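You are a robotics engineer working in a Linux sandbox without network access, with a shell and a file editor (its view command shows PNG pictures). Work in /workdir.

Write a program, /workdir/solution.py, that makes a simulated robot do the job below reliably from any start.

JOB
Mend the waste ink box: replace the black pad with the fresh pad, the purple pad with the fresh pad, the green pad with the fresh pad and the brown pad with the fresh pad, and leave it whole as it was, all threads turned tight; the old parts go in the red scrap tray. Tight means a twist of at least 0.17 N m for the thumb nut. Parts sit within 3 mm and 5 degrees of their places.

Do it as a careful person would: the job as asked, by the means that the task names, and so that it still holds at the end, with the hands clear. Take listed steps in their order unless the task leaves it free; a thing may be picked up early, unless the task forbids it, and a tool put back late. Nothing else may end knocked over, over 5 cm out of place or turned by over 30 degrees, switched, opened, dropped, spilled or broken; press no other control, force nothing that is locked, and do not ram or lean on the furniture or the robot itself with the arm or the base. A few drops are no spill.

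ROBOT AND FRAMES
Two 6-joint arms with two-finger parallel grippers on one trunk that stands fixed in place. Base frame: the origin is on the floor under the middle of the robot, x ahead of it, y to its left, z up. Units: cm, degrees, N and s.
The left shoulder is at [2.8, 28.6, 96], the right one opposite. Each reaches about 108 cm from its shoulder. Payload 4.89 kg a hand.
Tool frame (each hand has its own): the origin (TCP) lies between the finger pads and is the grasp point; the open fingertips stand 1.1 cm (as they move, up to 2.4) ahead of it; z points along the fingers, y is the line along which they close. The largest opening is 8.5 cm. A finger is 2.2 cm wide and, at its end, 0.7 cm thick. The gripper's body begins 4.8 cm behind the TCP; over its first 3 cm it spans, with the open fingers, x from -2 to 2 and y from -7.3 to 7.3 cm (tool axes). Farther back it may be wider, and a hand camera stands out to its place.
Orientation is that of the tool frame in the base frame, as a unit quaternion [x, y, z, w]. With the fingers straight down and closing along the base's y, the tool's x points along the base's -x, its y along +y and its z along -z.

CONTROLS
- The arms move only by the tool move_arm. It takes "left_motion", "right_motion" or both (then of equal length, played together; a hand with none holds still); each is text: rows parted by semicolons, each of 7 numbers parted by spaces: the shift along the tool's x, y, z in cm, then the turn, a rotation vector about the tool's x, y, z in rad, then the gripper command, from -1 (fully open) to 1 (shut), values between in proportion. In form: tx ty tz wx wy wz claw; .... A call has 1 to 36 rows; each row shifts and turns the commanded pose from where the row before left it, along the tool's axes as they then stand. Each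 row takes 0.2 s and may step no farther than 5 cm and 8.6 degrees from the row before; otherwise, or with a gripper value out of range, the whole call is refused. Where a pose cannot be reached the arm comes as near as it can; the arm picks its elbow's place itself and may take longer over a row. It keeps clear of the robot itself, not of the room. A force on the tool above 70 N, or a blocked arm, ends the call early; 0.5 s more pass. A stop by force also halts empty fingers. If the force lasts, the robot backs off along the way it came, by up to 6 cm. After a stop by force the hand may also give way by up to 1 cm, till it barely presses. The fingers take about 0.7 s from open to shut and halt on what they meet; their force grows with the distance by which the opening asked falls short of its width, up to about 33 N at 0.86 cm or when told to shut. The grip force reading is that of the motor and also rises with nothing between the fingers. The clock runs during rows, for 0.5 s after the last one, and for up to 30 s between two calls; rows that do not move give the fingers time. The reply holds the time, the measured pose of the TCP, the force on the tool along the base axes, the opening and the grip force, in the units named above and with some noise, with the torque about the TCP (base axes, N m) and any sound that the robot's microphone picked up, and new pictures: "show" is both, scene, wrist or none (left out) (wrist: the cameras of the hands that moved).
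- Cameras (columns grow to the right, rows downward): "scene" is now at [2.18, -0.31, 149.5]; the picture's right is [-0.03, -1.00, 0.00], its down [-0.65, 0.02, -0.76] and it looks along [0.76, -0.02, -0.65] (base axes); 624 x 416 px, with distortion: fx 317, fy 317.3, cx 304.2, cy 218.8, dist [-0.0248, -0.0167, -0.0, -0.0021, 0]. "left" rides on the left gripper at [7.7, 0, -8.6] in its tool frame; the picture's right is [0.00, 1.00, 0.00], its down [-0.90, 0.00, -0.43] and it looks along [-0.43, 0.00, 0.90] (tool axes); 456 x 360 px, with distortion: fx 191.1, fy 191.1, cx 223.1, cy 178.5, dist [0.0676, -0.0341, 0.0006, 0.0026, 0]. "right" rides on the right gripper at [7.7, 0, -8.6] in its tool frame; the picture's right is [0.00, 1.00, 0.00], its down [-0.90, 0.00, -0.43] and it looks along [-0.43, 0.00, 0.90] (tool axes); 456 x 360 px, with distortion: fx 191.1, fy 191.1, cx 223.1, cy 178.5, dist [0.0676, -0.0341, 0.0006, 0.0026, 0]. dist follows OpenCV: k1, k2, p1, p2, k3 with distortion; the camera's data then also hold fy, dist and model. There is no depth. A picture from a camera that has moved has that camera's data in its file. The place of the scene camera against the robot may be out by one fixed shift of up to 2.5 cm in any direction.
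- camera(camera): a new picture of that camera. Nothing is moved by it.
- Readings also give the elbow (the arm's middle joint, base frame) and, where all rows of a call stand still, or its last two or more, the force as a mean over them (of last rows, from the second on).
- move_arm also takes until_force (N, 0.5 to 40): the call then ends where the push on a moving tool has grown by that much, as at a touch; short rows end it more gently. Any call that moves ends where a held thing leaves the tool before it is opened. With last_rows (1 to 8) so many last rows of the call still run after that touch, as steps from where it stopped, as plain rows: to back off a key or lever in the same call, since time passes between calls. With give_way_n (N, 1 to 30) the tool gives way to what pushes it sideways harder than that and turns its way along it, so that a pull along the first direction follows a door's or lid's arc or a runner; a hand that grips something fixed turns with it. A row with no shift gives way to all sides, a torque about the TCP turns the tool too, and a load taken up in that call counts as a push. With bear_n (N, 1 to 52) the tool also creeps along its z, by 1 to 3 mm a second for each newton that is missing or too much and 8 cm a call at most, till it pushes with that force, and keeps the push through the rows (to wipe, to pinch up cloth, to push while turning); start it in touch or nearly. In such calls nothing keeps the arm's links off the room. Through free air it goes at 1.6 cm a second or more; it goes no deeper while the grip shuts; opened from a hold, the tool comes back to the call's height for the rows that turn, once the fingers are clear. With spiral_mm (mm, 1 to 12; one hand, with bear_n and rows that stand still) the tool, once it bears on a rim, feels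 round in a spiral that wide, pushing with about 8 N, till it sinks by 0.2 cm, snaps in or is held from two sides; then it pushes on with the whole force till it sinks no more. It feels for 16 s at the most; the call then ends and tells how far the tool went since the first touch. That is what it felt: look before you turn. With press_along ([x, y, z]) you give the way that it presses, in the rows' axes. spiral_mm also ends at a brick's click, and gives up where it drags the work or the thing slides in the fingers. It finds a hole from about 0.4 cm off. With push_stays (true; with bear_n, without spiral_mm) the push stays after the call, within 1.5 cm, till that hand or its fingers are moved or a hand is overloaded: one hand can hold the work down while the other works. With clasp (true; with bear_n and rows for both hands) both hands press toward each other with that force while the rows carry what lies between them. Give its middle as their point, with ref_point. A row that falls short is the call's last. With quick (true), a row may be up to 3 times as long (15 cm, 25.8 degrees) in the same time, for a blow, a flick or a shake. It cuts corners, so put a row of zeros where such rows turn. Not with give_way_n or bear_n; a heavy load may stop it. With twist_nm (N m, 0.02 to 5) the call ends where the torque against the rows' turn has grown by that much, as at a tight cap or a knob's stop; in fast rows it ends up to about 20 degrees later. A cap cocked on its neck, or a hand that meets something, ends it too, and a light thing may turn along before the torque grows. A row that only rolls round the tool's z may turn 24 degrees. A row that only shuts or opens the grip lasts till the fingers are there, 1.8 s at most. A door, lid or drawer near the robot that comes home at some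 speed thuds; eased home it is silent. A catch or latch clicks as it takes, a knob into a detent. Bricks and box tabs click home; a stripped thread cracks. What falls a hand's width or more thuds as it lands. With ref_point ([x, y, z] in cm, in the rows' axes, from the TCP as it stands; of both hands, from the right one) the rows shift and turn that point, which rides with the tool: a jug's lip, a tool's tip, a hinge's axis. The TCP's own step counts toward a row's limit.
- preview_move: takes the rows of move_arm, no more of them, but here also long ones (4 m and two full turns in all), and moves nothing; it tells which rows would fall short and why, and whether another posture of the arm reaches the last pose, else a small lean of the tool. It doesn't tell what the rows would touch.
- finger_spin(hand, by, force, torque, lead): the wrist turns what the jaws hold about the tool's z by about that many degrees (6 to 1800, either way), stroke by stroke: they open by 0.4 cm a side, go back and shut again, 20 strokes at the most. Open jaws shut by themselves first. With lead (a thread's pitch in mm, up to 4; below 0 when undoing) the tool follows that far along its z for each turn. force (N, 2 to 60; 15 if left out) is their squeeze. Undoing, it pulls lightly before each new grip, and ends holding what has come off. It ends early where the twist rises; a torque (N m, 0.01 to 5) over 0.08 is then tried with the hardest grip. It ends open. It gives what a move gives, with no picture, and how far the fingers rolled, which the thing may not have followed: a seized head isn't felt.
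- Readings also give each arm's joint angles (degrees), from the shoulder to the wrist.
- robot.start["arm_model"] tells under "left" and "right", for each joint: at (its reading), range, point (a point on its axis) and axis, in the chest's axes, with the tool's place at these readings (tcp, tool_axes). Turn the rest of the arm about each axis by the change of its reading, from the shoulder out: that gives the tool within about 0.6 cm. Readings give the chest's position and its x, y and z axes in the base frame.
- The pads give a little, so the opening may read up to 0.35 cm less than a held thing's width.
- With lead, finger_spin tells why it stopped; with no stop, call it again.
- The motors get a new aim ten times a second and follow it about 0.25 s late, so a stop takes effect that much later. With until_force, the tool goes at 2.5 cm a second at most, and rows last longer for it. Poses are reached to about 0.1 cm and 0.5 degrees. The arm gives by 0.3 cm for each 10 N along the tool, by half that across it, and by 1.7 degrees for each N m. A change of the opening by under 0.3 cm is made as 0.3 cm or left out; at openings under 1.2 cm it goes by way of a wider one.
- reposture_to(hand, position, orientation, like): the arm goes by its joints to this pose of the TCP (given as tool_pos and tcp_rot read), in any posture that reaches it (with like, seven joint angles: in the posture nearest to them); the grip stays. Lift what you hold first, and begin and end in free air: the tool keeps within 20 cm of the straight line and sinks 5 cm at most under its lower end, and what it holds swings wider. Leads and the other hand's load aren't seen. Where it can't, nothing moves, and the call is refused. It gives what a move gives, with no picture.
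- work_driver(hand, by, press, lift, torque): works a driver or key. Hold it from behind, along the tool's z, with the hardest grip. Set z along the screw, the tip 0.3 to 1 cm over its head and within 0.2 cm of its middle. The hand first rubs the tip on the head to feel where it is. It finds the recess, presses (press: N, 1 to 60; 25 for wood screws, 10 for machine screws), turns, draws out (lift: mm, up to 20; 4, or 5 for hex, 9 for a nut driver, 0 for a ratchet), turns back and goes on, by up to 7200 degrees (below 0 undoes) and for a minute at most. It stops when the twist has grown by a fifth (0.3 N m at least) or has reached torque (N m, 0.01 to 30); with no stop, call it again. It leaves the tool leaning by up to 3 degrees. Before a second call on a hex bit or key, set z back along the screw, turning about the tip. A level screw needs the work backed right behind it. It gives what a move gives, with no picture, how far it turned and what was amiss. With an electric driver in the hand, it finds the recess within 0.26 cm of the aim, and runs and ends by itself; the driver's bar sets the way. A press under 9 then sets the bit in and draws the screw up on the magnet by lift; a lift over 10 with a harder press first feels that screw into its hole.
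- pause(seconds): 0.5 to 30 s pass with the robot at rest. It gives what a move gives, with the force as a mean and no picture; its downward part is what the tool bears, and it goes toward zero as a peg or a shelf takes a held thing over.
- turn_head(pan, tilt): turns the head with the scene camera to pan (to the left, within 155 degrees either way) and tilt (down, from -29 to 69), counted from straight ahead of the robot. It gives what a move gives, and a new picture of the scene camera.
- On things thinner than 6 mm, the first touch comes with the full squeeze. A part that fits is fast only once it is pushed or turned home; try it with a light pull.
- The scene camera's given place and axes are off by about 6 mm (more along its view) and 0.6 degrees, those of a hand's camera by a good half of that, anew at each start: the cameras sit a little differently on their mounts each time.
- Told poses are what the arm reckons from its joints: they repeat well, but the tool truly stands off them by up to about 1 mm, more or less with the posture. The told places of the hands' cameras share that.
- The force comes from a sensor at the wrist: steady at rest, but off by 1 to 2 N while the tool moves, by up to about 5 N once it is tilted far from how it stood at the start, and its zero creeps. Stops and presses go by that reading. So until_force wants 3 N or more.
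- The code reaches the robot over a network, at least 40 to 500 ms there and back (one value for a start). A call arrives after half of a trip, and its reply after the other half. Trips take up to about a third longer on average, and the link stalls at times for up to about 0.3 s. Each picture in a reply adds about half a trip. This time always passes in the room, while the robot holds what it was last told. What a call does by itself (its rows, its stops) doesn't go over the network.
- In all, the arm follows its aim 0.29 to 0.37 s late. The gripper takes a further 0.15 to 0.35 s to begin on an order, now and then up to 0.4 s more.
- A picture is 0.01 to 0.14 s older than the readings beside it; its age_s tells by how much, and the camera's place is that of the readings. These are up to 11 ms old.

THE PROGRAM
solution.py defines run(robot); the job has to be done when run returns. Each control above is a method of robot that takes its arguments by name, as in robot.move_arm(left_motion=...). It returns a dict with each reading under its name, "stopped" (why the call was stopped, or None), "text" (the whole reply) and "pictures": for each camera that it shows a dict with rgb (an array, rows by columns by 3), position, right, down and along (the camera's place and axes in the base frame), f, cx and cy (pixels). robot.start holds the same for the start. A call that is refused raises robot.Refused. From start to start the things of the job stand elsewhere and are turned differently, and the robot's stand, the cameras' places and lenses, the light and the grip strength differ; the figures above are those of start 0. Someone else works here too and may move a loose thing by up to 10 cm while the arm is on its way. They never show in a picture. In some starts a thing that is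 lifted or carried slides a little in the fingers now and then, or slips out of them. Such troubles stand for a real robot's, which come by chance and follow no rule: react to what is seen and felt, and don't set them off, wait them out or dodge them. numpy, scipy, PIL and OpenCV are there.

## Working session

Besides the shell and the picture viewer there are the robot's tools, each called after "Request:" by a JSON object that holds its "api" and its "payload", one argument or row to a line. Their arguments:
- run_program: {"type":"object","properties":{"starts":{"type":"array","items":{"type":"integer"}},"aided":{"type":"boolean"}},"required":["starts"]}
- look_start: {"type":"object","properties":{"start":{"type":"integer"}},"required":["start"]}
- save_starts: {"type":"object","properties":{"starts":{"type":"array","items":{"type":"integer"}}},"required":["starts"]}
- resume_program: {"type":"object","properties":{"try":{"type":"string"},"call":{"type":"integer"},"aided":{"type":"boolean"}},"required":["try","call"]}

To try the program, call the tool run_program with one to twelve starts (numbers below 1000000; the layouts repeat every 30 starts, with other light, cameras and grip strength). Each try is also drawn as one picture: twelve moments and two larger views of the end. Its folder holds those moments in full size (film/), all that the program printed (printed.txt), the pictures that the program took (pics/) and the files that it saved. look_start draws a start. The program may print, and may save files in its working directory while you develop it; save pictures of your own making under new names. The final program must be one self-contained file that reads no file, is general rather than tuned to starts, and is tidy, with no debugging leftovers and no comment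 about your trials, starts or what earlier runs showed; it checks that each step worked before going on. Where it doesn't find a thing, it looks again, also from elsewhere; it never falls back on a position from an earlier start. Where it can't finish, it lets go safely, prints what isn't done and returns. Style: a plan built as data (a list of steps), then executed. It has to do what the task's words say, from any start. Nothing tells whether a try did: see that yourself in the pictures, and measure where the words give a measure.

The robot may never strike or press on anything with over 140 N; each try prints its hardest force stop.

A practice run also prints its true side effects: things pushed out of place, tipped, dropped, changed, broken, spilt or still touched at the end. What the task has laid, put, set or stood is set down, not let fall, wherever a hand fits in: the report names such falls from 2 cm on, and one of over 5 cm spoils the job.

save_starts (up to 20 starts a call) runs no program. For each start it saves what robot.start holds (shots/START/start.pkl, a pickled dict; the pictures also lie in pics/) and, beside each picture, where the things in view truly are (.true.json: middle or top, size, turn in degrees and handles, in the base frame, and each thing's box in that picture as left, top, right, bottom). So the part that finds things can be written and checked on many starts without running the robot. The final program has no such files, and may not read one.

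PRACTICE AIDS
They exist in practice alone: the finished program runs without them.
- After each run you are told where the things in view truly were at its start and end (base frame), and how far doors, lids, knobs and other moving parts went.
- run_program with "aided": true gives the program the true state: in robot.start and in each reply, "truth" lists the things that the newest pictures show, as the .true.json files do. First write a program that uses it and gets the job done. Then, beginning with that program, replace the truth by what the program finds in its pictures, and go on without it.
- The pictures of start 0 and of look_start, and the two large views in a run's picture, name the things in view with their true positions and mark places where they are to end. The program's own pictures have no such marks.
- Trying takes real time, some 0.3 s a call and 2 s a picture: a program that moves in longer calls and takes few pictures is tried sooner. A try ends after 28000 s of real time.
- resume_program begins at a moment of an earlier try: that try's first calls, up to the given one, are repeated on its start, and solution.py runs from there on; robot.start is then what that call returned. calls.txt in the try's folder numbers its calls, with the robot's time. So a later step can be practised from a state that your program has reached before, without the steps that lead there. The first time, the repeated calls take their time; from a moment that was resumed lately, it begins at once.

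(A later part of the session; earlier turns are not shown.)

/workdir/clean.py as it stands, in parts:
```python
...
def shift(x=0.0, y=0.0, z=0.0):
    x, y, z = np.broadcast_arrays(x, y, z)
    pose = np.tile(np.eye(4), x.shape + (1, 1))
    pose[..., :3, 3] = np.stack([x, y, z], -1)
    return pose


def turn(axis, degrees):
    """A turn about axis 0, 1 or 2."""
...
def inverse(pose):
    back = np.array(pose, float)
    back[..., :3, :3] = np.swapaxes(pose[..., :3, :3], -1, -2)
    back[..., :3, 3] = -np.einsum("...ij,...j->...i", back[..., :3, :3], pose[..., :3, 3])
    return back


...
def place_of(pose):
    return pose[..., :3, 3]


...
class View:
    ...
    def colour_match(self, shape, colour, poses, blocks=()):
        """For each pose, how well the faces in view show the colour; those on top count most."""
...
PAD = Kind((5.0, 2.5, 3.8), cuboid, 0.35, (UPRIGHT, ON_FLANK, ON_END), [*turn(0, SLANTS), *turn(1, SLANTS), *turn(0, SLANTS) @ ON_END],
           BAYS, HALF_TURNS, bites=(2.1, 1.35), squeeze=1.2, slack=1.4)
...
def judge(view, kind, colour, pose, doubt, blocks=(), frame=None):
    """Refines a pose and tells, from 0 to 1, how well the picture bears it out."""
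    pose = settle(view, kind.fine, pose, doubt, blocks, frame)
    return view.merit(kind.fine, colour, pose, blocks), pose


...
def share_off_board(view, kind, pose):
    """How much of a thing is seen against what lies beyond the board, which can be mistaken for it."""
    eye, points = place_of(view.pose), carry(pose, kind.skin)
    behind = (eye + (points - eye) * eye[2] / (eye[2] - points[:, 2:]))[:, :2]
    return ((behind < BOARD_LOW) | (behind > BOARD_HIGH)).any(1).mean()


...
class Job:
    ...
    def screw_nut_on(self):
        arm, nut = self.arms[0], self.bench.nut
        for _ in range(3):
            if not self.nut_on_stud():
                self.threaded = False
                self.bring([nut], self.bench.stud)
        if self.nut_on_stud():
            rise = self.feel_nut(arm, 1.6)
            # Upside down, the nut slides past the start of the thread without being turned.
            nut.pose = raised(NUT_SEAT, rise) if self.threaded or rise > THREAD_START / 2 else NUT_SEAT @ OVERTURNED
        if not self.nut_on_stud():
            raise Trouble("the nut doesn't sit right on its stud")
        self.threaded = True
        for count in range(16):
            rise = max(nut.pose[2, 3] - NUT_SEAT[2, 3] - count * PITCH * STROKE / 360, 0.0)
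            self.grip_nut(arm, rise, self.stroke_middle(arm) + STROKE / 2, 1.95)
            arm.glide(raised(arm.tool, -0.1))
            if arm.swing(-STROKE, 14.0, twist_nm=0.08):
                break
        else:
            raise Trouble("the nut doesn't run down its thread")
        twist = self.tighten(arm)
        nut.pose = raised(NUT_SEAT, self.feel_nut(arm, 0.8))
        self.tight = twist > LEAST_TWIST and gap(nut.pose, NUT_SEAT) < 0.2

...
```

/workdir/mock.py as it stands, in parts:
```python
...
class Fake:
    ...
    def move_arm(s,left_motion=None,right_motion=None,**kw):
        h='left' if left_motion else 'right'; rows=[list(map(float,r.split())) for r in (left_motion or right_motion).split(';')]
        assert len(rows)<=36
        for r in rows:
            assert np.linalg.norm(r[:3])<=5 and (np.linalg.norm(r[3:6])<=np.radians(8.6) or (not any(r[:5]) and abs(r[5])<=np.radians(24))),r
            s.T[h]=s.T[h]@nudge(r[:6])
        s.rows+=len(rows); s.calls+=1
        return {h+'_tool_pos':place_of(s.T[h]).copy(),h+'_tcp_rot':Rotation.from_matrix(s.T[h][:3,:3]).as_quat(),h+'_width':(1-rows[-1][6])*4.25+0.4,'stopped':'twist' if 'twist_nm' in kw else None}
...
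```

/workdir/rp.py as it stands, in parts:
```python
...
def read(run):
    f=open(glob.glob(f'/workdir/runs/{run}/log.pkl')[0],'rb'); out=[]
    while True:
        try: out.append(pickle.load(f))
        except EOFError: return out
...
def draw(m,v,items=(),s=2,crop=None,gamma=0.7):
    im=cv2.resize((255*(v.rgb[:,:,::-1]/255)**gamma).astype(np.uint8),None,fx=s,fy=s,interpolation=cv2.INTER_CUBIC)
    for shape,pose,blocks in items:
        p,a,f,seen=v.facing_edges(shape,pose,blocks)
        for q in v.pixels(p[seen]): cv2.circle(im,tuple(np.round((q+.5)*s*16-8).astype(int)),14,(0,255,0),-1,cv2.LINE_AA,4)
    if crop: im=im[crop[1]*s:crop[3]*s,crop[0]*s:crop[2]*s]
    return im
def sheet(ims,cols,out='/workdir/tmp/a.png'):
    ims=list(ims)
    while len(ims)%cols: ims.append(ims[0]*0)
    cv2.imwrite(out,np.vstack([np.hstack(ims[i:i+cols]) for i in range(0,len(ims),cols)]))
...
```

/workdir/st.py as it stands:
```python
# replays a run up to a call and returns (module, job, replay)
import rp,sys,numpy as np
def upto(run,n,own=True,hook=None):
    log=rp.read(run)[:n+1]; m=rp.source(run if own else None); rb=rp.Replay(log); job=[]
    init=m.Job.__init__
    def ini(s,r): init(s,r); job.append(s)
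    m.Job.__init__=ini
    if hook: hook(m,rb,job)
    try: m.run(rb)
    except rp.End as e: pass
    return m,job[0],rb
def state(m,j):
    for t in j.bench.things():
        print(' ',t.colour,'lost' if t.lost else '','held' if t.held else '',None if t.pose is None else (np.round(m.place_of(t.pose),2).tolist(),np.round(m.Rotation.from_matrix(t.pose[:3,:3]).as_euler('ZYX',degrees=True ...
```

```bash
cd /workdir && export OMP_NUM_THREADS=1 OPENBLAS_NUM_THREADS=1 && cat > gr2.py <<'E'
import rp,numpy as np,glob,sys,os
from scipy.spatial.transform import Rotation as R
def one(run):
    log=rp.read(run); out=[]
    for i,(nm,k,r) in enumerate(log):
        if nm!='move_arm' or i<60 or i+3>=len(log): continue
        h='left' if 'left_motion' in k else 'right'
        rows=k[h+'_motion'].split(';'); ask=(1-float(rows[-1].split()[6]))*4.25
        p=log[i-1][2]; prev=p.get(h+'_width',0)
        if len(rows)==1 and 'show' not in k and prev>ask+2.2 and ask>1.25 and 'until_force' in log[i-1][1] and r[h+'_width']<ask+0.55:
            c=[t for t in p['truth'] if t['name']=='fresh pad']
            if not c: continue
            P=np.array(p[h+'_tool_pos']); M=R.from_quat(p[h+'_tcp_rot']).as_matrix()
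            t=min(c,key=lambda t:np.linalg.norm(t['centre']-P)); d=M.T@(t['centre']-P)
            yaw=(np.degrees(np.arctan2(M[1,1],M[0,1]))-t['yaw'])%90; yaw-=90*(yaw>45)
            w,g=r[h+'_width'],r[h+'_grasp_force']; bad=not(0.12<w-ask<0.36 and g<9)
            out.append((bad,run,i,h[0],ask,np.round(d,2).tolist(),round(yaw,1),round(np.degrees(np.arccos(-M[2,2]))),round(r['t']-p['t'],2),w,g,np.round(P).tolist(),round(np.degrees(np.arctan2(-M[0,1],M[1,1])))))
    return out
A=[x for p in ('013','014','015') for d in sorted(glob.glob('runs/'+p+'*')) for x in one(os.path.basename(d))]
print(len(A),sum(x[0] for x in A))
for x in A:
    if x[0] or x[1] in('015_start23','015_start27','014_start2'): print('BAD' if x[0] else '   ',*x[1:])
G=[x for x in A if not x[0]]
print('good: off',np.percentile([abs(x[5][1]) for x in G],[10,50,90,100]),'yaw',np.percentile([abs(x[6]) for x in G],[10,50,90,100]),'dt',np.percentile([x[8] for x in G],[0,10,50,90,100]),'tilts',np.unique([x[7] for x in G],return_counts=True), 'asks',np.unique([round(x[4],1) for x in G],return_counts=True))
E
python3 gr2.py
```

```text
142 39
BAD 013_start11 220 l 1.2999900000000002 [0.11, 0.07, 2.15] -0.5 0 2.5 1.76 18.5 [87.0, 23.0, 79.0] 3
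BAD 013_start6 165 l 3.8000100000000003 [0.22, 0.12, 2.87] 0.1 14 2.3 4.23 19.9 [84.0, 18.0, 79.0] -15
BAD 013_start6 206 r 3.8000100000000003 [-0.01, -0.01, 2.56] 0.1 0 1.2 3.87 8.6 [74.0, 2.0, 79.0] 33
BAD 014_start13 203 l 1.2999900000000002 [0.02, 0.07, 2.1] -0.5 0 1.9 1.79 17.2 [87.0, 16.0, 79.0] -4
BAD 014_start2 123 l 3.8000100000000003 [0.04, -0.02, 2.66] 0.7 0 1.8 3.55 22.3 [90.0, 29.0, 79.0] -22
BAD 014_start2 149 l 3.8000100000000003 [0.3, -0.01, 2.8] 0.3 7 2.6 4.0 11.0 [78.0, 5.0, 79.0] 12
BAD 014_start2 157 l 3.8000100000000003 [0.22, -0.07, 2.83] -0.0 7 1.4 3.92 8.5 [78.0, 5.0, 79.0] 13
BAD 014_start2 185 l 3.8000100000000003 [0.26, 0.07, 2.78] 0.7 7 1.4 3.81 22.3 [78.0, 26.0, 79.0] 85
    014_start2 193 l 3.8000100000000003 [0.25, 0.06, 2.67] -0.4 7 2.5 4.07 5.3 [78.0, 26.0, 79.0] 85
BAD 014_start2 221 l 1.2999900000000002 [0.06, -0.06, 2.1] -0.1 0 2.7 1.78 20.7 [91.0, 16.0, 79.0] -1
BAD 014_start2 234 l 3.8000100000000003 [0.19, -0.03, 2.86] -0.2 14 2.0 3.51 20.5 [77.0, -0.0, 79.0] -90
BAD 014_start6 204 l 3.8000100000000003 [0.44, 0.03, 2.98] 0.2 21 1.5 3.87 9.9 [84.0, 18.0, 79.0] -15
BAD 015_start22 301 l 1.2999900000000002 [4.0, -0.3, 3.96] -0.7 73 1.6 1.32 0.0 [80.0, -3.0, 82.0] -1
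BAD 015_start22 310 l 3.8000100000000003 [3.13, -1.53, 4.03] 1.1 67 1.7 3.84 0.4 [79.0, 1.0, 81.0] 1
BAD 015_start22 321 l 3.8000100000000003 [-2.13, 1.25, 5.64] -2.4 13 1.6 3.84 0.1 [81.0, 7.0, 83.0] -2
BAD 015_start22 332 l 3.8000100000000003 [0.03, 1.43, 5.76] -7.0 14 1.8 3.84 0.1 [80.0, 7.0, 83.0] -7
BAD 015_start22 343 l 3.8000100000000003 [0.12, 1.54, 5.63] -7.7 14 1.7 3.84 0.0 [81.0, 7.0, 83.0] -8
    015_start23 125 l 3.8000100000000003 [-0.03, 0.09, 2.64] -0.1 0 2.5 3.97 8.1 [85.0, 23.0, 79.0] -69
    015_start23 136 l 3.8000100000000003 [0.12, -0.07, 2.61] 0.3 0 2.1 3.97 8.0 [79.0, 10.0, 79.0] 1
    015_start23 149 l 3.8000100000000003 [0.13, -0.03, 3.16] -0.3 9 2.8 4.03 7.4 [87.0, 6.0, 82.0] -90
BAD 015_start23 188 l 3.8000100000000003 [-0.14, -0.02, 2.86] -0.4 7 2.4 4.16 9.8 [84.0, 17.0, 79.0] 56
    015_start23 196 l 3.8000100000000003 [0.14, -0.03, 2.78] -0.7 7 2.3 3.97 7.5 [83.0, 17.0, 79.0] 55
BAD 015_start23 226 l 3.8000100000000003 [0.13, -0.01, 2.91] -0.5 14 3.2 3.9 1.5 [91.0, 29.0, 79.0] 51
BAD 015_start23 235 l 3.8000100000000003 [0.4, 0.04, 2.96] 0.8 21 1.4 3.87 9.3 [91.0, 29.0, 79.0] 51
    015_start23 250 l 3.8000100000000003 [0.23, 0.02, 2.77] 0.4 7 1.6 4.0 7.0 [77.0, 2.0, 79.0] -89
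    015_start23 276 l 3.8000100000000003 [0.19, -0.01, 1.92] -11.6 45 1.4 4.0 6.8 [85.0, 21.0, 77.0] 44
BAD 015_start23 291 l 3.8000100000000003 [0.38, 0.03, 2.76] -1.4 14 2.5 3.9 10.6 [77.0, 1.0, 79.0] -90
BAD 015_start23 302 l 3.8000100000000003 [0.36, -0.06, 2.79] 0.3 14 2.6 3.87 10.6 [77.0, 1.0, 79.0] -90
BAD 015_start23 310 l 3.8000100000000003 [-0.1, -0.03, 1.94] 9.5 45 1.6 3.49 21.3 [77.0, 5.0, 77.0] 90
BAD 015_start23 319 l 3.8000100000000003 [-0.15, -0.04, 2.08] 9.4 55 1.5 3.68 26.6 [77.0, 6.0, 77.0] 90
    015_start23 327 l 3.8000100000000003 [-0.12, 0.01, 2.05] 9.2 55 1.4 4.03 6.3 [77.0, 6.0, 77.0] 91
BAD 015_start23 338 l 3.8000100000000003 [0.44, 0.02, 2.82] 0.9 14 1.6 3.84 21.0 [76.0, 2.0, 79.0] -12
BAD 015_start25 179 r 3.8000100000000003 [-1.67, 0.29, 4.25] 0.5 28 1.7 3.81 0.0 [87.0, -1.0, 80.0] 90
BAD 015_start25 200 r 3.8000100000000003 [-3.12, 0.53, 3.23] -1.6 7 1.5 3.84 0.6 [87.0, -1.0, 80.0] 88
BAD 015_start25 221 r 3.8000100000000003 [-3.09, 0.47, 3.27] -0.7 7 1.7 3.84 0.0 [87.0, -1.0, 80.0] 89
BAD 015_start25 230 r 3.8000100000000003 [-3.11, -0.12, 3.22] -0.1 7 1.5 3.84 0.1 [87.0, -1.0, 80.0] 90
BAD 015_start25 239 r 3.8000100000000003 [-3.14, -0.27, 3.2] 0.3 7 1.7 3.84 0.1 [87.0, -1.0, 80.0] 90
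    015_start27 131 l 3.8000100000000003 [-0.02, -0.07, 2.69] -0.8 0 2.4 3.97 7.3 [77.0, 29.0, 79.0] 12
    015_start27 157 l 3.8000100000000003 [0.2, -0.02, 2.74] -0.7 7 2.4 3.99 7.6 [77.0, 14.0, 79.0] -66
BAD 015_start27 185 l 3.8000100000000003 [0.33, 0.01, 2.83] 0.6 14 2.4 3.89 10.6 [90.0, 19.0, 79.0] 84
BAD 015_start27 193 l 3.8000100000000003 [0.32, -0.03, 2.89] -0.4 14 2.6 3.93 9.2 [91.0, 14.0, 79.0] -69
BAD 015_start27 203 l 3.8000100000000003 [0.29, -0.03, 3.01] -1.2 14 1.7 3.53 22.2 [91.0, 14.0, 79.0] -70
    015_start27 212 l 3.8000100000000003 [0.3, 0.0, 2.88] -1.2 14 2.2 3.99 7.7 [91.0, 18.0, 79.0] 81
BAD 015_start27 225 l 3.8000100000000003 [0.25, 0.03, 2.78] 0.9 7 2.5 3.93 11.4 [80.0, 18.0, 79.0] 72
    015_start27 253 l 3.8000100000000003 [0.34, -0.11, 2.82] -0.3 14 1.3 4.03 7.4 [90.0, 15.0, 79.0] -72
BAD 015_start28 243 l 1.2999900000000002 [0.93, -0.15, 2.9] -0.1 45 1.7 1.84 15.6 [78.0, -3.0, 80.0] 0
BAD 015_start29 144 l 3.8000100000000003 [4.84, -10.27, 2.69] -11.2 7 1.3 3.84 1.0 [82.0, 8.0, 80.0] -88
BAD 015_start29 165 l 3.8000100000000003 [4.76, -10.19, 2.75] -11.8 7 1.3 3.84 0.1 [82.0, 8.0, 80.0] -89
BAD 015_start29 186 l 3.8000100000000003 [4.95, -10.06, 2.59] -10.6 7 1.5 3.84 0.4 [82.0, 8.0, 80.0] -88
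BAD 015_start29 207 l 3.8000100000000003 [4.88, -9.86, 2.77] -10.6 7 1.3 3.84 0.0 [82.0, 8.0, 80.0] -88
BAD 015_start29 228 l 3.8000100000000003 [4.83, -9.8, 2.6] -11.1 7 1.5 3.84 0.1 [82.0, 8.0, 80.0] -88
good: off [0.01 0.05 0.13 0.23] yaw [ 0.   0.3  0.8 11.6] dt [1.3 1.4 1.7 2.2 2.8] tilts (array([ 0,  1,  7,  9, 14, 21, 45, 55]), array([51,  1, 25,  1, 21,  1,  2,  1])) asks (array([3.8]), array([103]))
```

```bash
cd /workdir && export OMP_NUM_THREADS=1 OPENBLAS_NUM_THREADS=1 && python3 - <<'E'
import rp,numpy as np,glob,os
for p in ('013','014','015'):
  for d in sorted(glob.glob('runs/'+p+'*')):
    log=rp.read(os.path.basename(d)); hard=[];soft=[]
    for nm,k,r in log[60:]:
        if nm!='move_arm': continue
        h='left' if 'left_motion' in k else 'right'; ask=(1-float(k[h+'_motion'].split()[-1]))*4.25
        if abs(ask-3.8)<.01:
            if 4.5<r[h+'_width']<4.8: hard.append(r[h+'_grasp_force'])
            elif 3.9<r[h+'_width']<4.2: soft.append((r[h+'_width'],r[h+'_grasp_force']))
    print(d[5:],'%.1f'%np.median(hard),np.median(soft,0) if soft else '',end='; ')
E
cat > solution.py <<'E'
import numpy as np
def run(robot):
    def go(w,rows=1,step='0 0 0 0 0 0'):
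        r=robot.move_arm(left_motion=';'.join([f'{step} {1-2*w/8.5:.4f}']*rows)); return '%.2f/%.0f%s'%(r['left_width'],r['left_grasp_force'],'!'*bool(r['stopped']))
    for name,seq in [('3.8',[3.8]),('4.3',[4.3]),('3.0',[3.0]),('2.2',[2.2]),('steps',[5.0,4.6,4.2,3.8]),('0',[0])]:
        for rep in range(4):
            print(name,' '.join([go(w) for w in seq]+[go(seq[-1],2) for _ in range(3)]),end=' || ')
            go(6.4)
        print()
E
```

```text
013_start10 nan ; 013_start11 33.1 [4.03 6.5 ]; 013_start12 38.0 [3.99 6.8 ]; 013_start13 nan ; 013_start14 nan ; 013_start15 nan ; 013_start17 nan ; 013_start2 nan ; 013_start4 nan ; 013_start5 34.3 [4. 7.]; 013_start6 32.1 [3.99 7.6 ]; 013_start9 34.3 [4.05 6.9 ]; 014_start10 34.3 [4.02 7.  ]; 014_start13 29.9 [4.03 6.55]; 014_start14 33.4 [4.06 6.7 ]; 014_start15 33.0 [4.03 6.7 ]; 014_start17 36.0 [4.03 6.8 ]; 014_start18 32.0 [4.06 6.6 ]; 014_start19 36.9 [3.99 6.9 ]; 014_start2 33.0 [3.96 7.6 ]; 014_start20 32.5 [4.05 6.8 ]; 014_start4 43.5 [3.95 7.7 ]; 014_start6 32.1 [3.99 7.2 ]; 014_start9 34.3 [4.05 6.9 ]; 015_start19 37.0 [3.99 7.1 ]; 015_start21 33.1 [4.05 6.5 ]; 015_start22 40.4 [4.  7.1]; 015_start23 35.1 [4.  7.1]; 015_start24 36.9 [4.   6.95]; 015_start25 31.4 [4.09 6.2 ]; 015_start26 35.3 [4. 7.]; 015_start27 34.0 [3.99 7.2 ]; 015_start28 27.3 [4.09 6.45]; 015_start29 38.6 ; 
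numpy/_core/fromnumeric.py:3860: RuntimeWarning: Mean of empty slice.
  return _methods._mean(a, axis=axis, dtype=dtype,
numpy/_core/_methods.py:144: RuntimeWarning: invalid value encountered in scalar divide
  ret = ret.dtype.type(ret / rcount)
```

Request:
{"api": "resume_program", "payload": {
  "try": "015_start27",
  "call": 184
}}

```text
start 27: the program ran to its end; ended at 641 s after 132 calls; force stops 0; side effects: none; picture: runs/016_start27/film.png
truly, at the start (base frame, cm): fresh pad middle [77.4, 29.1, 76.5], turned -167.0 degrees; fresh pad middle [76.6, 13.9, 76.5], turned -65.0 degrees; fresh pad middle [90.1, 19.4, 76.5], turned -97.0 degrees; fresh pad middle [90.8, 13.8, 76.5], turned -69.0 degrees; box cover middle [86.7, 2.0, 78.2], turned -90.0 degrees; thumb nut middle [86.7, 2.0, 80.0], turned -90.0 degrees; red scrap tray top [83.2, -19.0, 75.0], turned -90.0 degrees; scrap tray middle [83.2, -19.0, 76.0], turned -90.0 degrees; grey job board middle [83.2, 2.0, 74.7], turned -90.0 degrees; waste ink box middle [86.7, 2.0, 77.6], turned -90.0 degrees
truly, at the end (base frame, cm): fresh pad middle [86.7, 7.4, 76.9], turned 90.0 degrees; fresh pad middle [86.7, 4.2, 76.9], turned -90.0 degrees; fresh pad middle [88.7, 22.0, 76.5], turned -122.0 degrees; fresh pad middle [90.8, 13.8, 76.5], turned -69.0 degrees; box cover middle [76.0, 2.8, 75.6], turned -90.0 degrees; thumb nut middle [79.6, -6.9, 75.3], turned -135.0 degrees; black pad middle [77.0, -17.6, 76.9], turned 0.0 degrees; purple pad middle [80.5, -17.6, 76.9], turned 0.0 degrees; green pad middle [89.7, -17.6, 76.9], turned 180.0 degrees; brown pad middle [86.7, -3.3, 76.9], turned -90.0 degrees; red scrap tray top [83.2, -19.0, 75.0], turned -90.0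 degrees; waste ink box middle [86.7, 2.0, 77.6], turned -90.0 degrees; waste ink box leaflet middle [101.5, 2.8, 87.2], turned -90.0 degrees; grey job board middle [83.2, 2.0, 74.7], turned -90.0 degrees; colour test page middle [116.0, 35.6, 77.6], its own corners [[131.1, 25.5, 77.6], [130.6, 46.5, 77.6], [100.9, 45.7, 77.6], [101.5, 24.7, 77.6]], 100% lying open; output tray middle [117.5, 35.4, 77.4], slid to 16.0 (shut 0.0, open 16.0)
truly, parts that move: control panel turns from 0 (shut) to 72 (open) degrees: 57 at the start, 57 to 57 on the way, 57 at the end; output tray slides from 0 (shut) to 160 (open) mm: 160 at the start, 160 to 160 on the way, 160 at the end
3.8 3.89/11 3.93/8 3.99/7 3.99/7 || 3.8 3.97/8 3.97/8 3.97/8 3.97/8 || 3.8 4.03/12 3.99/7 3.99/7 3.99/7 || 3.8 4.03/7 3.99/7 3.99/6 3.99/8 || 
4.3 4.41/3 4.41/3 4.41/4 4.41/3 || 4.3 4.41/3 4.41/3 4.41/3 4.41/4 || 4.3 4.41/3 4.41/4 4.41/4 4.41/3 || 4.3 4.41/3 4.41/3 4.41/3 4.41/4 || 
3.0 3.49/21 3.49/21 3.49/21 3.49/21 || 3.0 3.53/20 3.53/20 3.53/20 3.53/20 || 3.0 3.53/21 3.53/21 3.49/21 3.49/21 || 3.0 3.53/20 3.53/20 3.53/20 3.53/20 || 
2.2 3.32/33 3.32/33 3.32/33 3.32/34 || 2.2 3.36/35 3.32/36 3.32/35 3.32/35 || 2.2 2.16/0 2.16/0 2.16/0 2.16/0 || 2.2 2.08/0 2.08/0 2.08/0 2.08/0 || 
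steps 5.00/0 4.60/0 4.20/0 3.80/0 3.80/0 3.80/0 3.80/0 || steps 5.00/0 4.60/0 4.20/0 3.80/0 3.80/0 3.80/0 3.80/0 || steps 5.00/0 4.60/0 4.20/0 3.80/0 3.80/0 3.80/0 3.80/0 || steps 5.00/0 4.60/0 4.20/0 3.80/0 3.80/0 3.80/0 3.80/0 || 
0 0.00/27 0.00/26 0.00/26 0.00/26 || 0 0.00/26 0.00/26 0.00/26 0.00/26 || 0 0.00/29 0.00/29 0.00/28 0.00/29 || 0 0.00/26 0.00/26 0.00/25 0.00/26 ||
```

```bash
cd /workdir && cat > solution.py <<'E'
import numpy as np
from scipy.spatial.transform import Rotation as R
def run(robot):
    S=dict(robot.start)
    def go(w,rows=1,dz=0,**k):
        v=R.from_quat(S['left_tcp_rot']).inv().apply([0,0,dz/rows])
        r=robot.move_arm(left_motion=';'.join(['%.4f %.4f %.4f 0 0 0 %.4f'%(*v,1-2*w/8.5)]*rows),**k); S.update(r)
        return '%.2f/%.0f%s'%(r['left_width'],r['left_grasp_force'],'!'*bool(r['stopped']))
    def pad():
        t=min((t for t in S['truth'] if t['name']=='fresh pad'),key=lambda t:np.linalg.norm(np.subtract(t['centre'],S['left_tool_pos'])))
        return '%s %.0f'%(np.round(np.subtract(t['centre'],S['left_tool_pos']),2).tolist(),t['yaw'])
    go(6.4,show='wrist'); print(pad())
    for w in [3.0]*7+[3.3]*4:
        print(w,go(w),go(w,6,4.8),pad(),go(w,8,-4.8),go(6.4),pad())
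E
```

```text
(no output)
```

Request:
{"api": "resume_program", "payload": {
  "try": "015_start27",
  "call": 184,
  "aided": true
}}

```text
start 27: the program ran to its end; ended at 546 s after 45 calls; force stops 0; side effects: none; picture: runs/017_start27/film.png
truly, at the start (base frame, cm): fresh pad middle [77.4, 29.1, 76.5], turned -167.0 degrees; fresh pad middle [76.6, 13.9, 76.5], turned -65.0 degrees; fresh pad middle [90.1, 19.4, 76.5], turned -97.0 degrees; fresh pad middle [90.8, 13.8, 76.5], turned -69.0 degrees; box cover middle [86.7, 2.0, 78.2], turned -90.0 degrees; thumb nut middle [86.7, 2.0, 80.0], turned -90.0 degrees; red scrap tray top [83.2, -19.0, 75.0], turned -90.0 degrees; scrap tray middle [83.2, -19.0, 76.0], turned -90.0 degrees; grey job board middle [83.2, 2.0, 74.7], turned -90.0 degrees; waste ink box middle [86.7, 2.0, 77.6], turned -90.0 degrees
truly, at the end (base frame, cm): fresh pad middle [86.7, 7.4, 76.9], turned 90.0 degrees; fresh pad middle [86.7, 4.2, 76.9], turned -90.0 degrees; fresh pad middle [90.1, 20.4, 76.5], turned -96.0 degrees; fresh pad middle [90.8, 13.8, 76.5], turned -69.0 degrees; box cover middle [76.0, 2.8, 75.6], turned -90.0 degrees; thumb nut middle [79.6, -6.9, 75.3], turned -135.0 degrees; black pad middle [77.0, -17.6, 76.9], turned 0.0 degrees; purple pad middle [80.5, -17.6, 76.9], turned 0.0 degrees; green pad middle [89.7, -17.6, 76.9], turned 180.0 degrees; brown pad middle [86.7, -3.3, 76.9], turned -90.0 degrees; waste ink box middle [86.7, 2.0, 77.6], turned -90.0 degrees; grey job board middle [83.2, 2.0, 74.7], turned -90.0 degrees; waste ink box leaflet middle [101.5, 2.8, 87.2], turned -90.0 degrees; colour test page middle [116.0, 35.6, 77.6], its own corners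 [[131.1, 25.5, 77.6], [130.6, 46.5, 77.6], [100.9, 45.7, 77.6], [101.5, 24.7, 77.6]], 100% lying open; output tray middle [117.5, 35.4, 77.4], slid to 16.0 (shut 0.0, open 16.0); scrap tray middle [83.2, -19.0, 76.0], turned -90.0 degrees
truly, parts that move: output tray slides from 0 (shut) to 160 (open) mm: 160 at the start, 160 to 160 on the way, 160 at the end; control panel turns from 0 (shut) to 72 (open) degrees: 57 at the start, 57 to 57 on the way, 57 at the end
[0.03, 0.33, -2.84] -97
3.0 3.53/20 3.53/20 [0.04, 0.35, -3.06] -97 3.53/20 6.40/0 [0.06, 0.35, -2.83] -97
3.0 3.53/20 3.49/20 [0.03, 0.49, -2.91] -96 3.53/20 6.40/0 [0.02, 0.45, -2.87] -96
3.0 3.49/20 3.49/20 [0.02, 0.59, -3.12] -97 3.53/21 6.40/0 [0.01, 0.59, -2.94] -96
3.0 3.53/20 3.53/21 [0.04, 0.58, -3.01] -96 3.53/20 6.40/0 [-0.01, 0.68, -2.97] -96
3.0 3.53/20 3.49/21 [0.1, 0.7, -3.32] -97 3.49/20 6.40/0 [0.07, 0.72, -3.06] -97
3.0 3.49/21 3.49/21 [0.03, 0.85, -3.28] -96 3.49/20 6.40/0 [0.11, 0.84, -3.12] -96
3.0 3.49/21 3.49/21 [0.14, 0.97, -3.34] -96 3.49/22 6.40/0 [0.18, 0.99, -3.32] -96
3.3 3.63/15 3.63/14 [0.03, 1.04, -3.44] -96 3.67/16 6.36/0 [0.09, 1.04, -3.48] -96
3.3 3.63/15 3.63/15 [0.14, 1.13, -3.68] -96 3.63/17 6.49/0 [0.13, 1.13, -3.67] -96
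3.3 3.63/15 3.63/15 [0.05, 1.24, -3.8] -96 3.67/16 6.36/0 [0.11, 1.25, -3.82] -96
3.3 3.63/15 3.63/15 [0.15, 1.37, -3.94] -96 3.67/16 6.36/0 [0.12, 1.4, -3.85] -96
```

Request:
{"api": "resume_program", "payload": {
  "try": "015_start23",
  "call": 309,
  "aided": true
}}

```text
start 23: the program ran to its end; ended at 898 s after 45 calls; force stops 0; side effects: none; picture: runs/018_start23/film.png
truly, at the start (base frame, cm): fresh pad middle [91.7, 29.2, 76.5], turned -129.0 degrees; fresh pad middle [78.8, 10.3, 76.5], turned -179.0 degrees; fresh pad middle [85.0, 22.7, 76.5], turned -69.0 degrees; fresh pad middle [83.5, 17.0, 76.5], turned 56.0 degrees; box cover middle [86.7, 2.0, 78.2], turned -90.0 degrees; thumb nut middle [86.7, 2.0, 80.0], turned -90.0 degrees; red scrap tray top [83.2, -19.0, 75.0], turned -90.0 degrees; scrap tray middle [83.2, -19.0, 76.0], turned -90.0 degrees; grey job board middle [83.2, 2.0, 74.7], turned -90.0 degrees
truly, at the end (base frame, cm): fresh pad middle [86.7, -0.1, 76.9], turned 90.0 degrees; fresh pad middle [86.7, 7.4, 76.9], turned 90.0 degrees; fresh pad middle [77.4, 1.1, 75.8], turned -99.0 degrees; fresh pad middle [86.7, 4.1, 76.9], turned -90.0 degrees; box cover middle [75.9, 21.9, 75.6], turned -89.0 degrees; thumb nut middle [79.8, -6.8, 75.3], turned -134.0 degrees; black pad middle [77.0, -17.7, 76.9], turned 0.0 degrees; purple pad middle [81.3, -14.9, 77.5], turned -90.0 degrees; green pad middle [89.5, -16.3, 76.9], turned 180.0 degrees; brown pad middle [86.3, -15.4, 76.9], turned -166.0 degrees; red scrap tray top [83.2, -19.0, 75.0], turned -90.0 degrees; grey job board middle [83.2, 2.0, 74.7], turned -90.0 degrees; waste ink box middle [86.7, 2.0, 77.6], turned -90.0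 degrees; waste ink box leaflet middle [101.5, 2.8, 87.2], turned -90.0 degrees; scrap tray middle [83.2, -19.0, 76.0], turned -90.0 degrees; funnel middle [102.5, -21.5, 76.9], turned -70.0 degrees
truly, parts that move: control panel turns from 0 (shut) to 72 (open) degrees: 57 at the start, 57 to 57 on the way, 57 at the end; output tray slides from 0 (shut) to 160 (open) mm: 160 at the start, 160 to 160 on the way, 160 at the end
[0.03, -1.29, -1.45] -99
3.0 3.46/23 3.46/23 [0.03, -1.46, -1.48] -7 3.46/24 6.43/0 [-0.03, -1.47, -1.43] -100
3.0 3.46/23 3.46/23 [-0.04, -1.78, -1.5] 145 3.46/23 6.43/0 [0.07, -1.77, -1.46] -99
3.0 3.49/19 3.46/22 [0.07, -2.11, -1.69] 125 3.49/22 6.46/0 [0.03, -2.09, -1.73] -99
3.0 3.49/22 3.49/22 [0.06, -2.38, -1.87] 149 3.49/22 6.37/0 [0.05, -2.48, -1.9] -99
3.0 3.49/22 3.49/22 [-0.03, -2.79, -2.08] -117 3.49/22 6.46/0 [0.01, -2.85, -2.12] -100
3.0 3.52/20 3.49/20 [-0.03, -3.12, -2.31] 117 3.52/21 6.40/0 [-0.01, -3.17, -2.31] -99
3.0 3.01/0! 3.01/0 [0.13, -3.77, -7.19] 92 3.01/0 6.40/0 [0.1, -3.81, -2.46] 92
3.3 3.33/0 3.33/0 [0.12, -3.8, -7.26] -99 3.33/0 6.40/0 [0.13, -3.9, -2.41] 91
3.3 3.33/0 3.33/0 [0.13, -3.92, -7.24] -99 3.33/0 6.40/0 [0.11, -3.87, -2.48] 149
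3.3 3.33/0 3.33/0 [0.13, -3.87, -7.25] 149 3.33/0 6.40/0 [0.1, -3.88, -2.45] 149
3.3 3.33/0 3.33/0 [0.1, -3.85, -7.3] 149 3.33/0 6.40/0 [0.11, -3.83, -2.49] -99
```

```bash
cd /workdir && export OMP_NUM_THREADS=1 OPENBLAS_NUM_THREADS=1 && python3 tr.py 015_start24:240:330 015_start19:165:196 015_start26:183:265 015_start29:92:118 2>&1 | grep -v "Warn\|sqrt" | cut -c1-170
```

```text
015_start24
240 PICK r yellow [0.0, -11.4, 0.7] up2 w 2.4 tilt 0->0 to [0.0, 0.0, 6.1]
250 left 0.62 yellow [0.0, 0.0, 8.1]
251 spiral stopped in row 2 (right hand): it sank and bears again, or is held from two sides; the commanded pose is now the measure
015_start19
165 PICK l green [0.0, -2.2, 2.3] up2 w 5.0 tilt 14->14 to [-1.3, -19.7, 2.3]
178 While trying to fit a fresh pad in place of the green one: no hand can move the fresh pad
180 white found [-5.4, 27.9, 1.9] err 0.2 t0; white found [-13.0, 26.5, 1.8] err 0.3 t0
182 PICK l white [-5.4, 27.9, 1.9] up2 w 5.0 tilt 0->0 to [0.0, -2.2, 2.3]
195 PICK r brown [0.0, -5.4, 2.3] up2 w 5.0 tilt 0->0 to [2.9, -19.6, 2.3]
015_start26
183 [drop black [-7, 5, 8] @183]
185 load black off [0.9, 2.7, -5.0] tilt 86 / 0 w 3.81 gf 0.1 z 7.7
185 While trying to put the black pad in the scrap tray: the black pad slipped out of the fingers
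187 black found [-1.5, 5.1, 5.7] err 5.8 t86
199 PICK r black [-1.5, 5.1, 5.7] up0 w 2.5 tilt 32->0 to [-8.8, -18.3, 2.9]
201 *black LOST [-1.5, 5.1, 5.7] err 5.8 t86
203 black found [-1.5, 5.1, 5.7] err 5.8 t86
215 PICK r black [-1.5, 5.1, 5.7] up0 w 2.5 tilt 31->0 to [-8.8, -18.3, 2.9]
217 *black LOST [-1.5, 5.1, 5.7] err 5.8 t86
219 black found [-1.5, 5.1, 5.7] err 5.8 t86
231 PICK r black [-1.5, 5.1, 5.7] up0 w 2.5 tilt 30->0 to [-8.8, -18.3, 2.9]
233 *black moved [-5.4, 8.2, 2.7] err 0.2 t86
235 black moved [-8.6, 6.9, 1.9] err 3.3 t86
239 black moved [-5.5, 8.3, 2.6] err 0.3 t86
239 PICK r black [-5.5, 8.3, 2.6] up0 w 3.8 tilt 4->45 to [-8.8, -16.9, 2.9]
245 load black off [-0.1, -0.1, 0.2] tilt 88 / 42 w 3.47 gf 44.6 z 7.5
246 load black off [-0.0, 0.0, 0.1] tilt 91 / 0 w 3.47 gf 44.3 z 8.3
252 PICK r white [-6.9, 2.7, 1.8] up2 w 5.0 tilt 0->0 to [0.0, 5.4, 2.3]
265 PICK r purple [0.0, 2.2, 2.3] up2 w 5.0 tilt 0->0 to [-1.1, -16.9, 2.3]
015_start29
92 PICK l yellow [-7.1, -9.0, 0.7] up2 w 2.4 tilt 7->7 to [-1.1, -11.3, 0.7]
105 PICK l blue [0.0, 0.0, 3.6] up2 w 5.8 tilt 0->0 to [-10.7, -4.1, 1.0]
```

```bash
cd /workdir && export OMP_NUM_THREADS=1 OPENBLAS_NUM_THREADS=1 && python3 - <<'E' 2>&1 | cut -c1-200
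import rp,numpy as np
from st import *
log=rp.read('015_start24')
print([ (i,t['centre'][2],round(t['yaw']),log[i][2]['right_torque'][2]) for i in range(252,389) if 'twist_nm' in log[i][1] for t in log[i][2]['truth'] if t['name']=='thumb nut'])
print([ (i,log[i][2]['right_torque'][2]) for i in range(335,389,3)])
ims=[]
def hook(m,rb,job):
    bs=m.best_sighting
    def b(bench,view,thing,within=np.inf):
        r=bs(bench,view,thing,within)
        print(rb.n,bench.fresh.index(thing) if thing in bench.fresh else thing.colour,'had %.2f'%thing.merit,'%.2f'%r[0],None if r[1] is None else np.round(m.place_of(r[1]),1),within)
        return r
    m.best_sighting=b
m,j,rb=upto('015_start19',40,hook=hook)
state(m,j)
E
```

```text
[(266, 80.5, -83, 0.04), (272, 80.4, -3, 0.03), (278, 80.4, 77, 0.01), (284, 80.3, 158, 0.02), (290, 80.2, -122, 0.05), (296, 80.1, -42, 0.02), (302, 80.1, -174, -0.02), (365, 80.0, -162, -0.04)]
[(335, 0.02), (338, 0.01), (341, 0.02), (344, 0.02), (347, 0.0), (350, 0.01), (353, -0.02), (356, -0.02), (359, 0.0), (362, 0.01), (365, -0.04), (368, 0.0), (371, 0.08), (374, 0.13), (377, 0.12), (380
29 0 had 0.00 0.77 [ 4.1 17.   1.9] inf
29 1 had 0.00 0.68 [-8.2  5.7  1.8] inf
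29 2 had 0.00 0.46 [-5.4 28.   1.8] inf
29 3 had 0.00 0.46 [-5.4 28.   1.8] inf
31 1 had 0.68 0.51 [-8.3  5.9  1.8] 3.5
31 2 had 0.00 0.39 [  7.5 -16.8   1.9] inf
31 3 had 0.00 0.39 [  7.5 -16.8   1.9] inf
33 2 had 0.00 0.52 [-5.4 27.9  1.9] inf
33 3 had 0.00 0.44 [-13.   26.5   1.9] inf
35 1 had 0.68 0.53 [-8.3  5.7  1.8] 3.5
35 3 had 0.00 0.12 [ 4.1 17.   5.6] inf
35 2 had 0.52 0.12 [ 4.1 17.   5.6] inf
37 3 had 0.00 0.25 [ 2.7 17.8  5. ] inf
37 2 had 0.52 0.53 [-5.4 27.9  1.9] inf
39 2 had 0.52 0.26 [4.7 4.  1.9] inf
39 3 had 0.53 0.26 [4.7 4.  1.9] inf
  red   ([-3.38, -21.08, 1.4], [0.6, 0.0, 0.0])
  blue   ([0.0, 0.0, 3.65], [0.0, 0.0, 0.0])
  yellow   ([0.0, 0.0, 5.4], [0.0, 0.0, 0.0])
  white   ([4.05, 17.04, 1.86], [155.4, 0.0, 0.0])
  white   ([-8.18, 5.72, 1.85], [103.7, 0.0, 0.0])
  white   ([-5.37, 27.89, 1.89], [46.6, 0.0, 0.0])
  white   ([-5.36, 27.94, 1.88], [48.5, 0.0, 0.0])
```

```bash
cd /workdir && export OMP_NUM_THREADS=1 OPENBLAS_NUM_THREADS=1 && python3 - <<'E' 2>&1 | cut -c1-200
import rp,numpy as np
from st import *
ims=[]
def hook(m,rb,job):
    rev=m.review
    def rv(bench,view,target=None):
        if rb.n in (33,37):
            P=[m.inverse(view.mount.frame)@m.shift(*t['centre'])@m.turn(2,t['yaw']+90) for t in rb.last['truth'] if t['name']=='fresh pad']
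            it=[]
            for p in P:
                me,q=m.judge(view,m.PAD,'white',p,m.RESTING); it.append((m.PAD.fine,q,()))
                print(rb.n,np.round(m.place_of(p),1),'%.2f off %.2f hue %.2f'%(me,m.share_off_board(view,m.PAD,q),view.colour_match(m.PAD.fine,'white',q)),view.grey)
            ims.append(rp.draw(m,view,it,s=2,crop=(120,0,456,230),gamma=1)); ims.append(rp.draw(m,view,[],s=2,crop=(120,0,456,230),gamma=1))
        return rev(bench,view,target)
    m.review=rv
m,j,rb=upto('015_start19',37,hook=hook)
rp.sheet(ims,2)
E
```

```text
33 [-12.9  26.5   2.1] 0.45 off 0.08 hue 0.91 [65.12197  67.77431  69.067795]
33 [ 4.1 16.9  2.1] 0.78 off 0.11 hue 0.94 [65.12197  67.77431  69.067795]
33 [-5.3 27.8  2.1] 0.56 off 0.20 hue 0.89 [65.12197  67.77431  69.067795]
33 [-8.2  5.6  2.1] 0.68 off 0.00 hue 0.95 [65.12197  67.77431  69.067795]
37 [-12.9  26.5   2.1] 0.43 off 0.06 hue 0.90 [62.21865  63.673553 64.52654 ]
37 [ 4.1 16.9  2.1] 0.76 off 0.05 hue 0.96 [62.21865  63.673553 64.52654 ]
37 [-5.3 27.8  2.1] 0.55 off 0.18 hue 0.92 [62.21865  63.673553 64.52654 ]
37 [-8.2  5.6  2.1] 0.88 off 0.00 hue 0.97 [62.21865  63.673553 64.52654 ]
```

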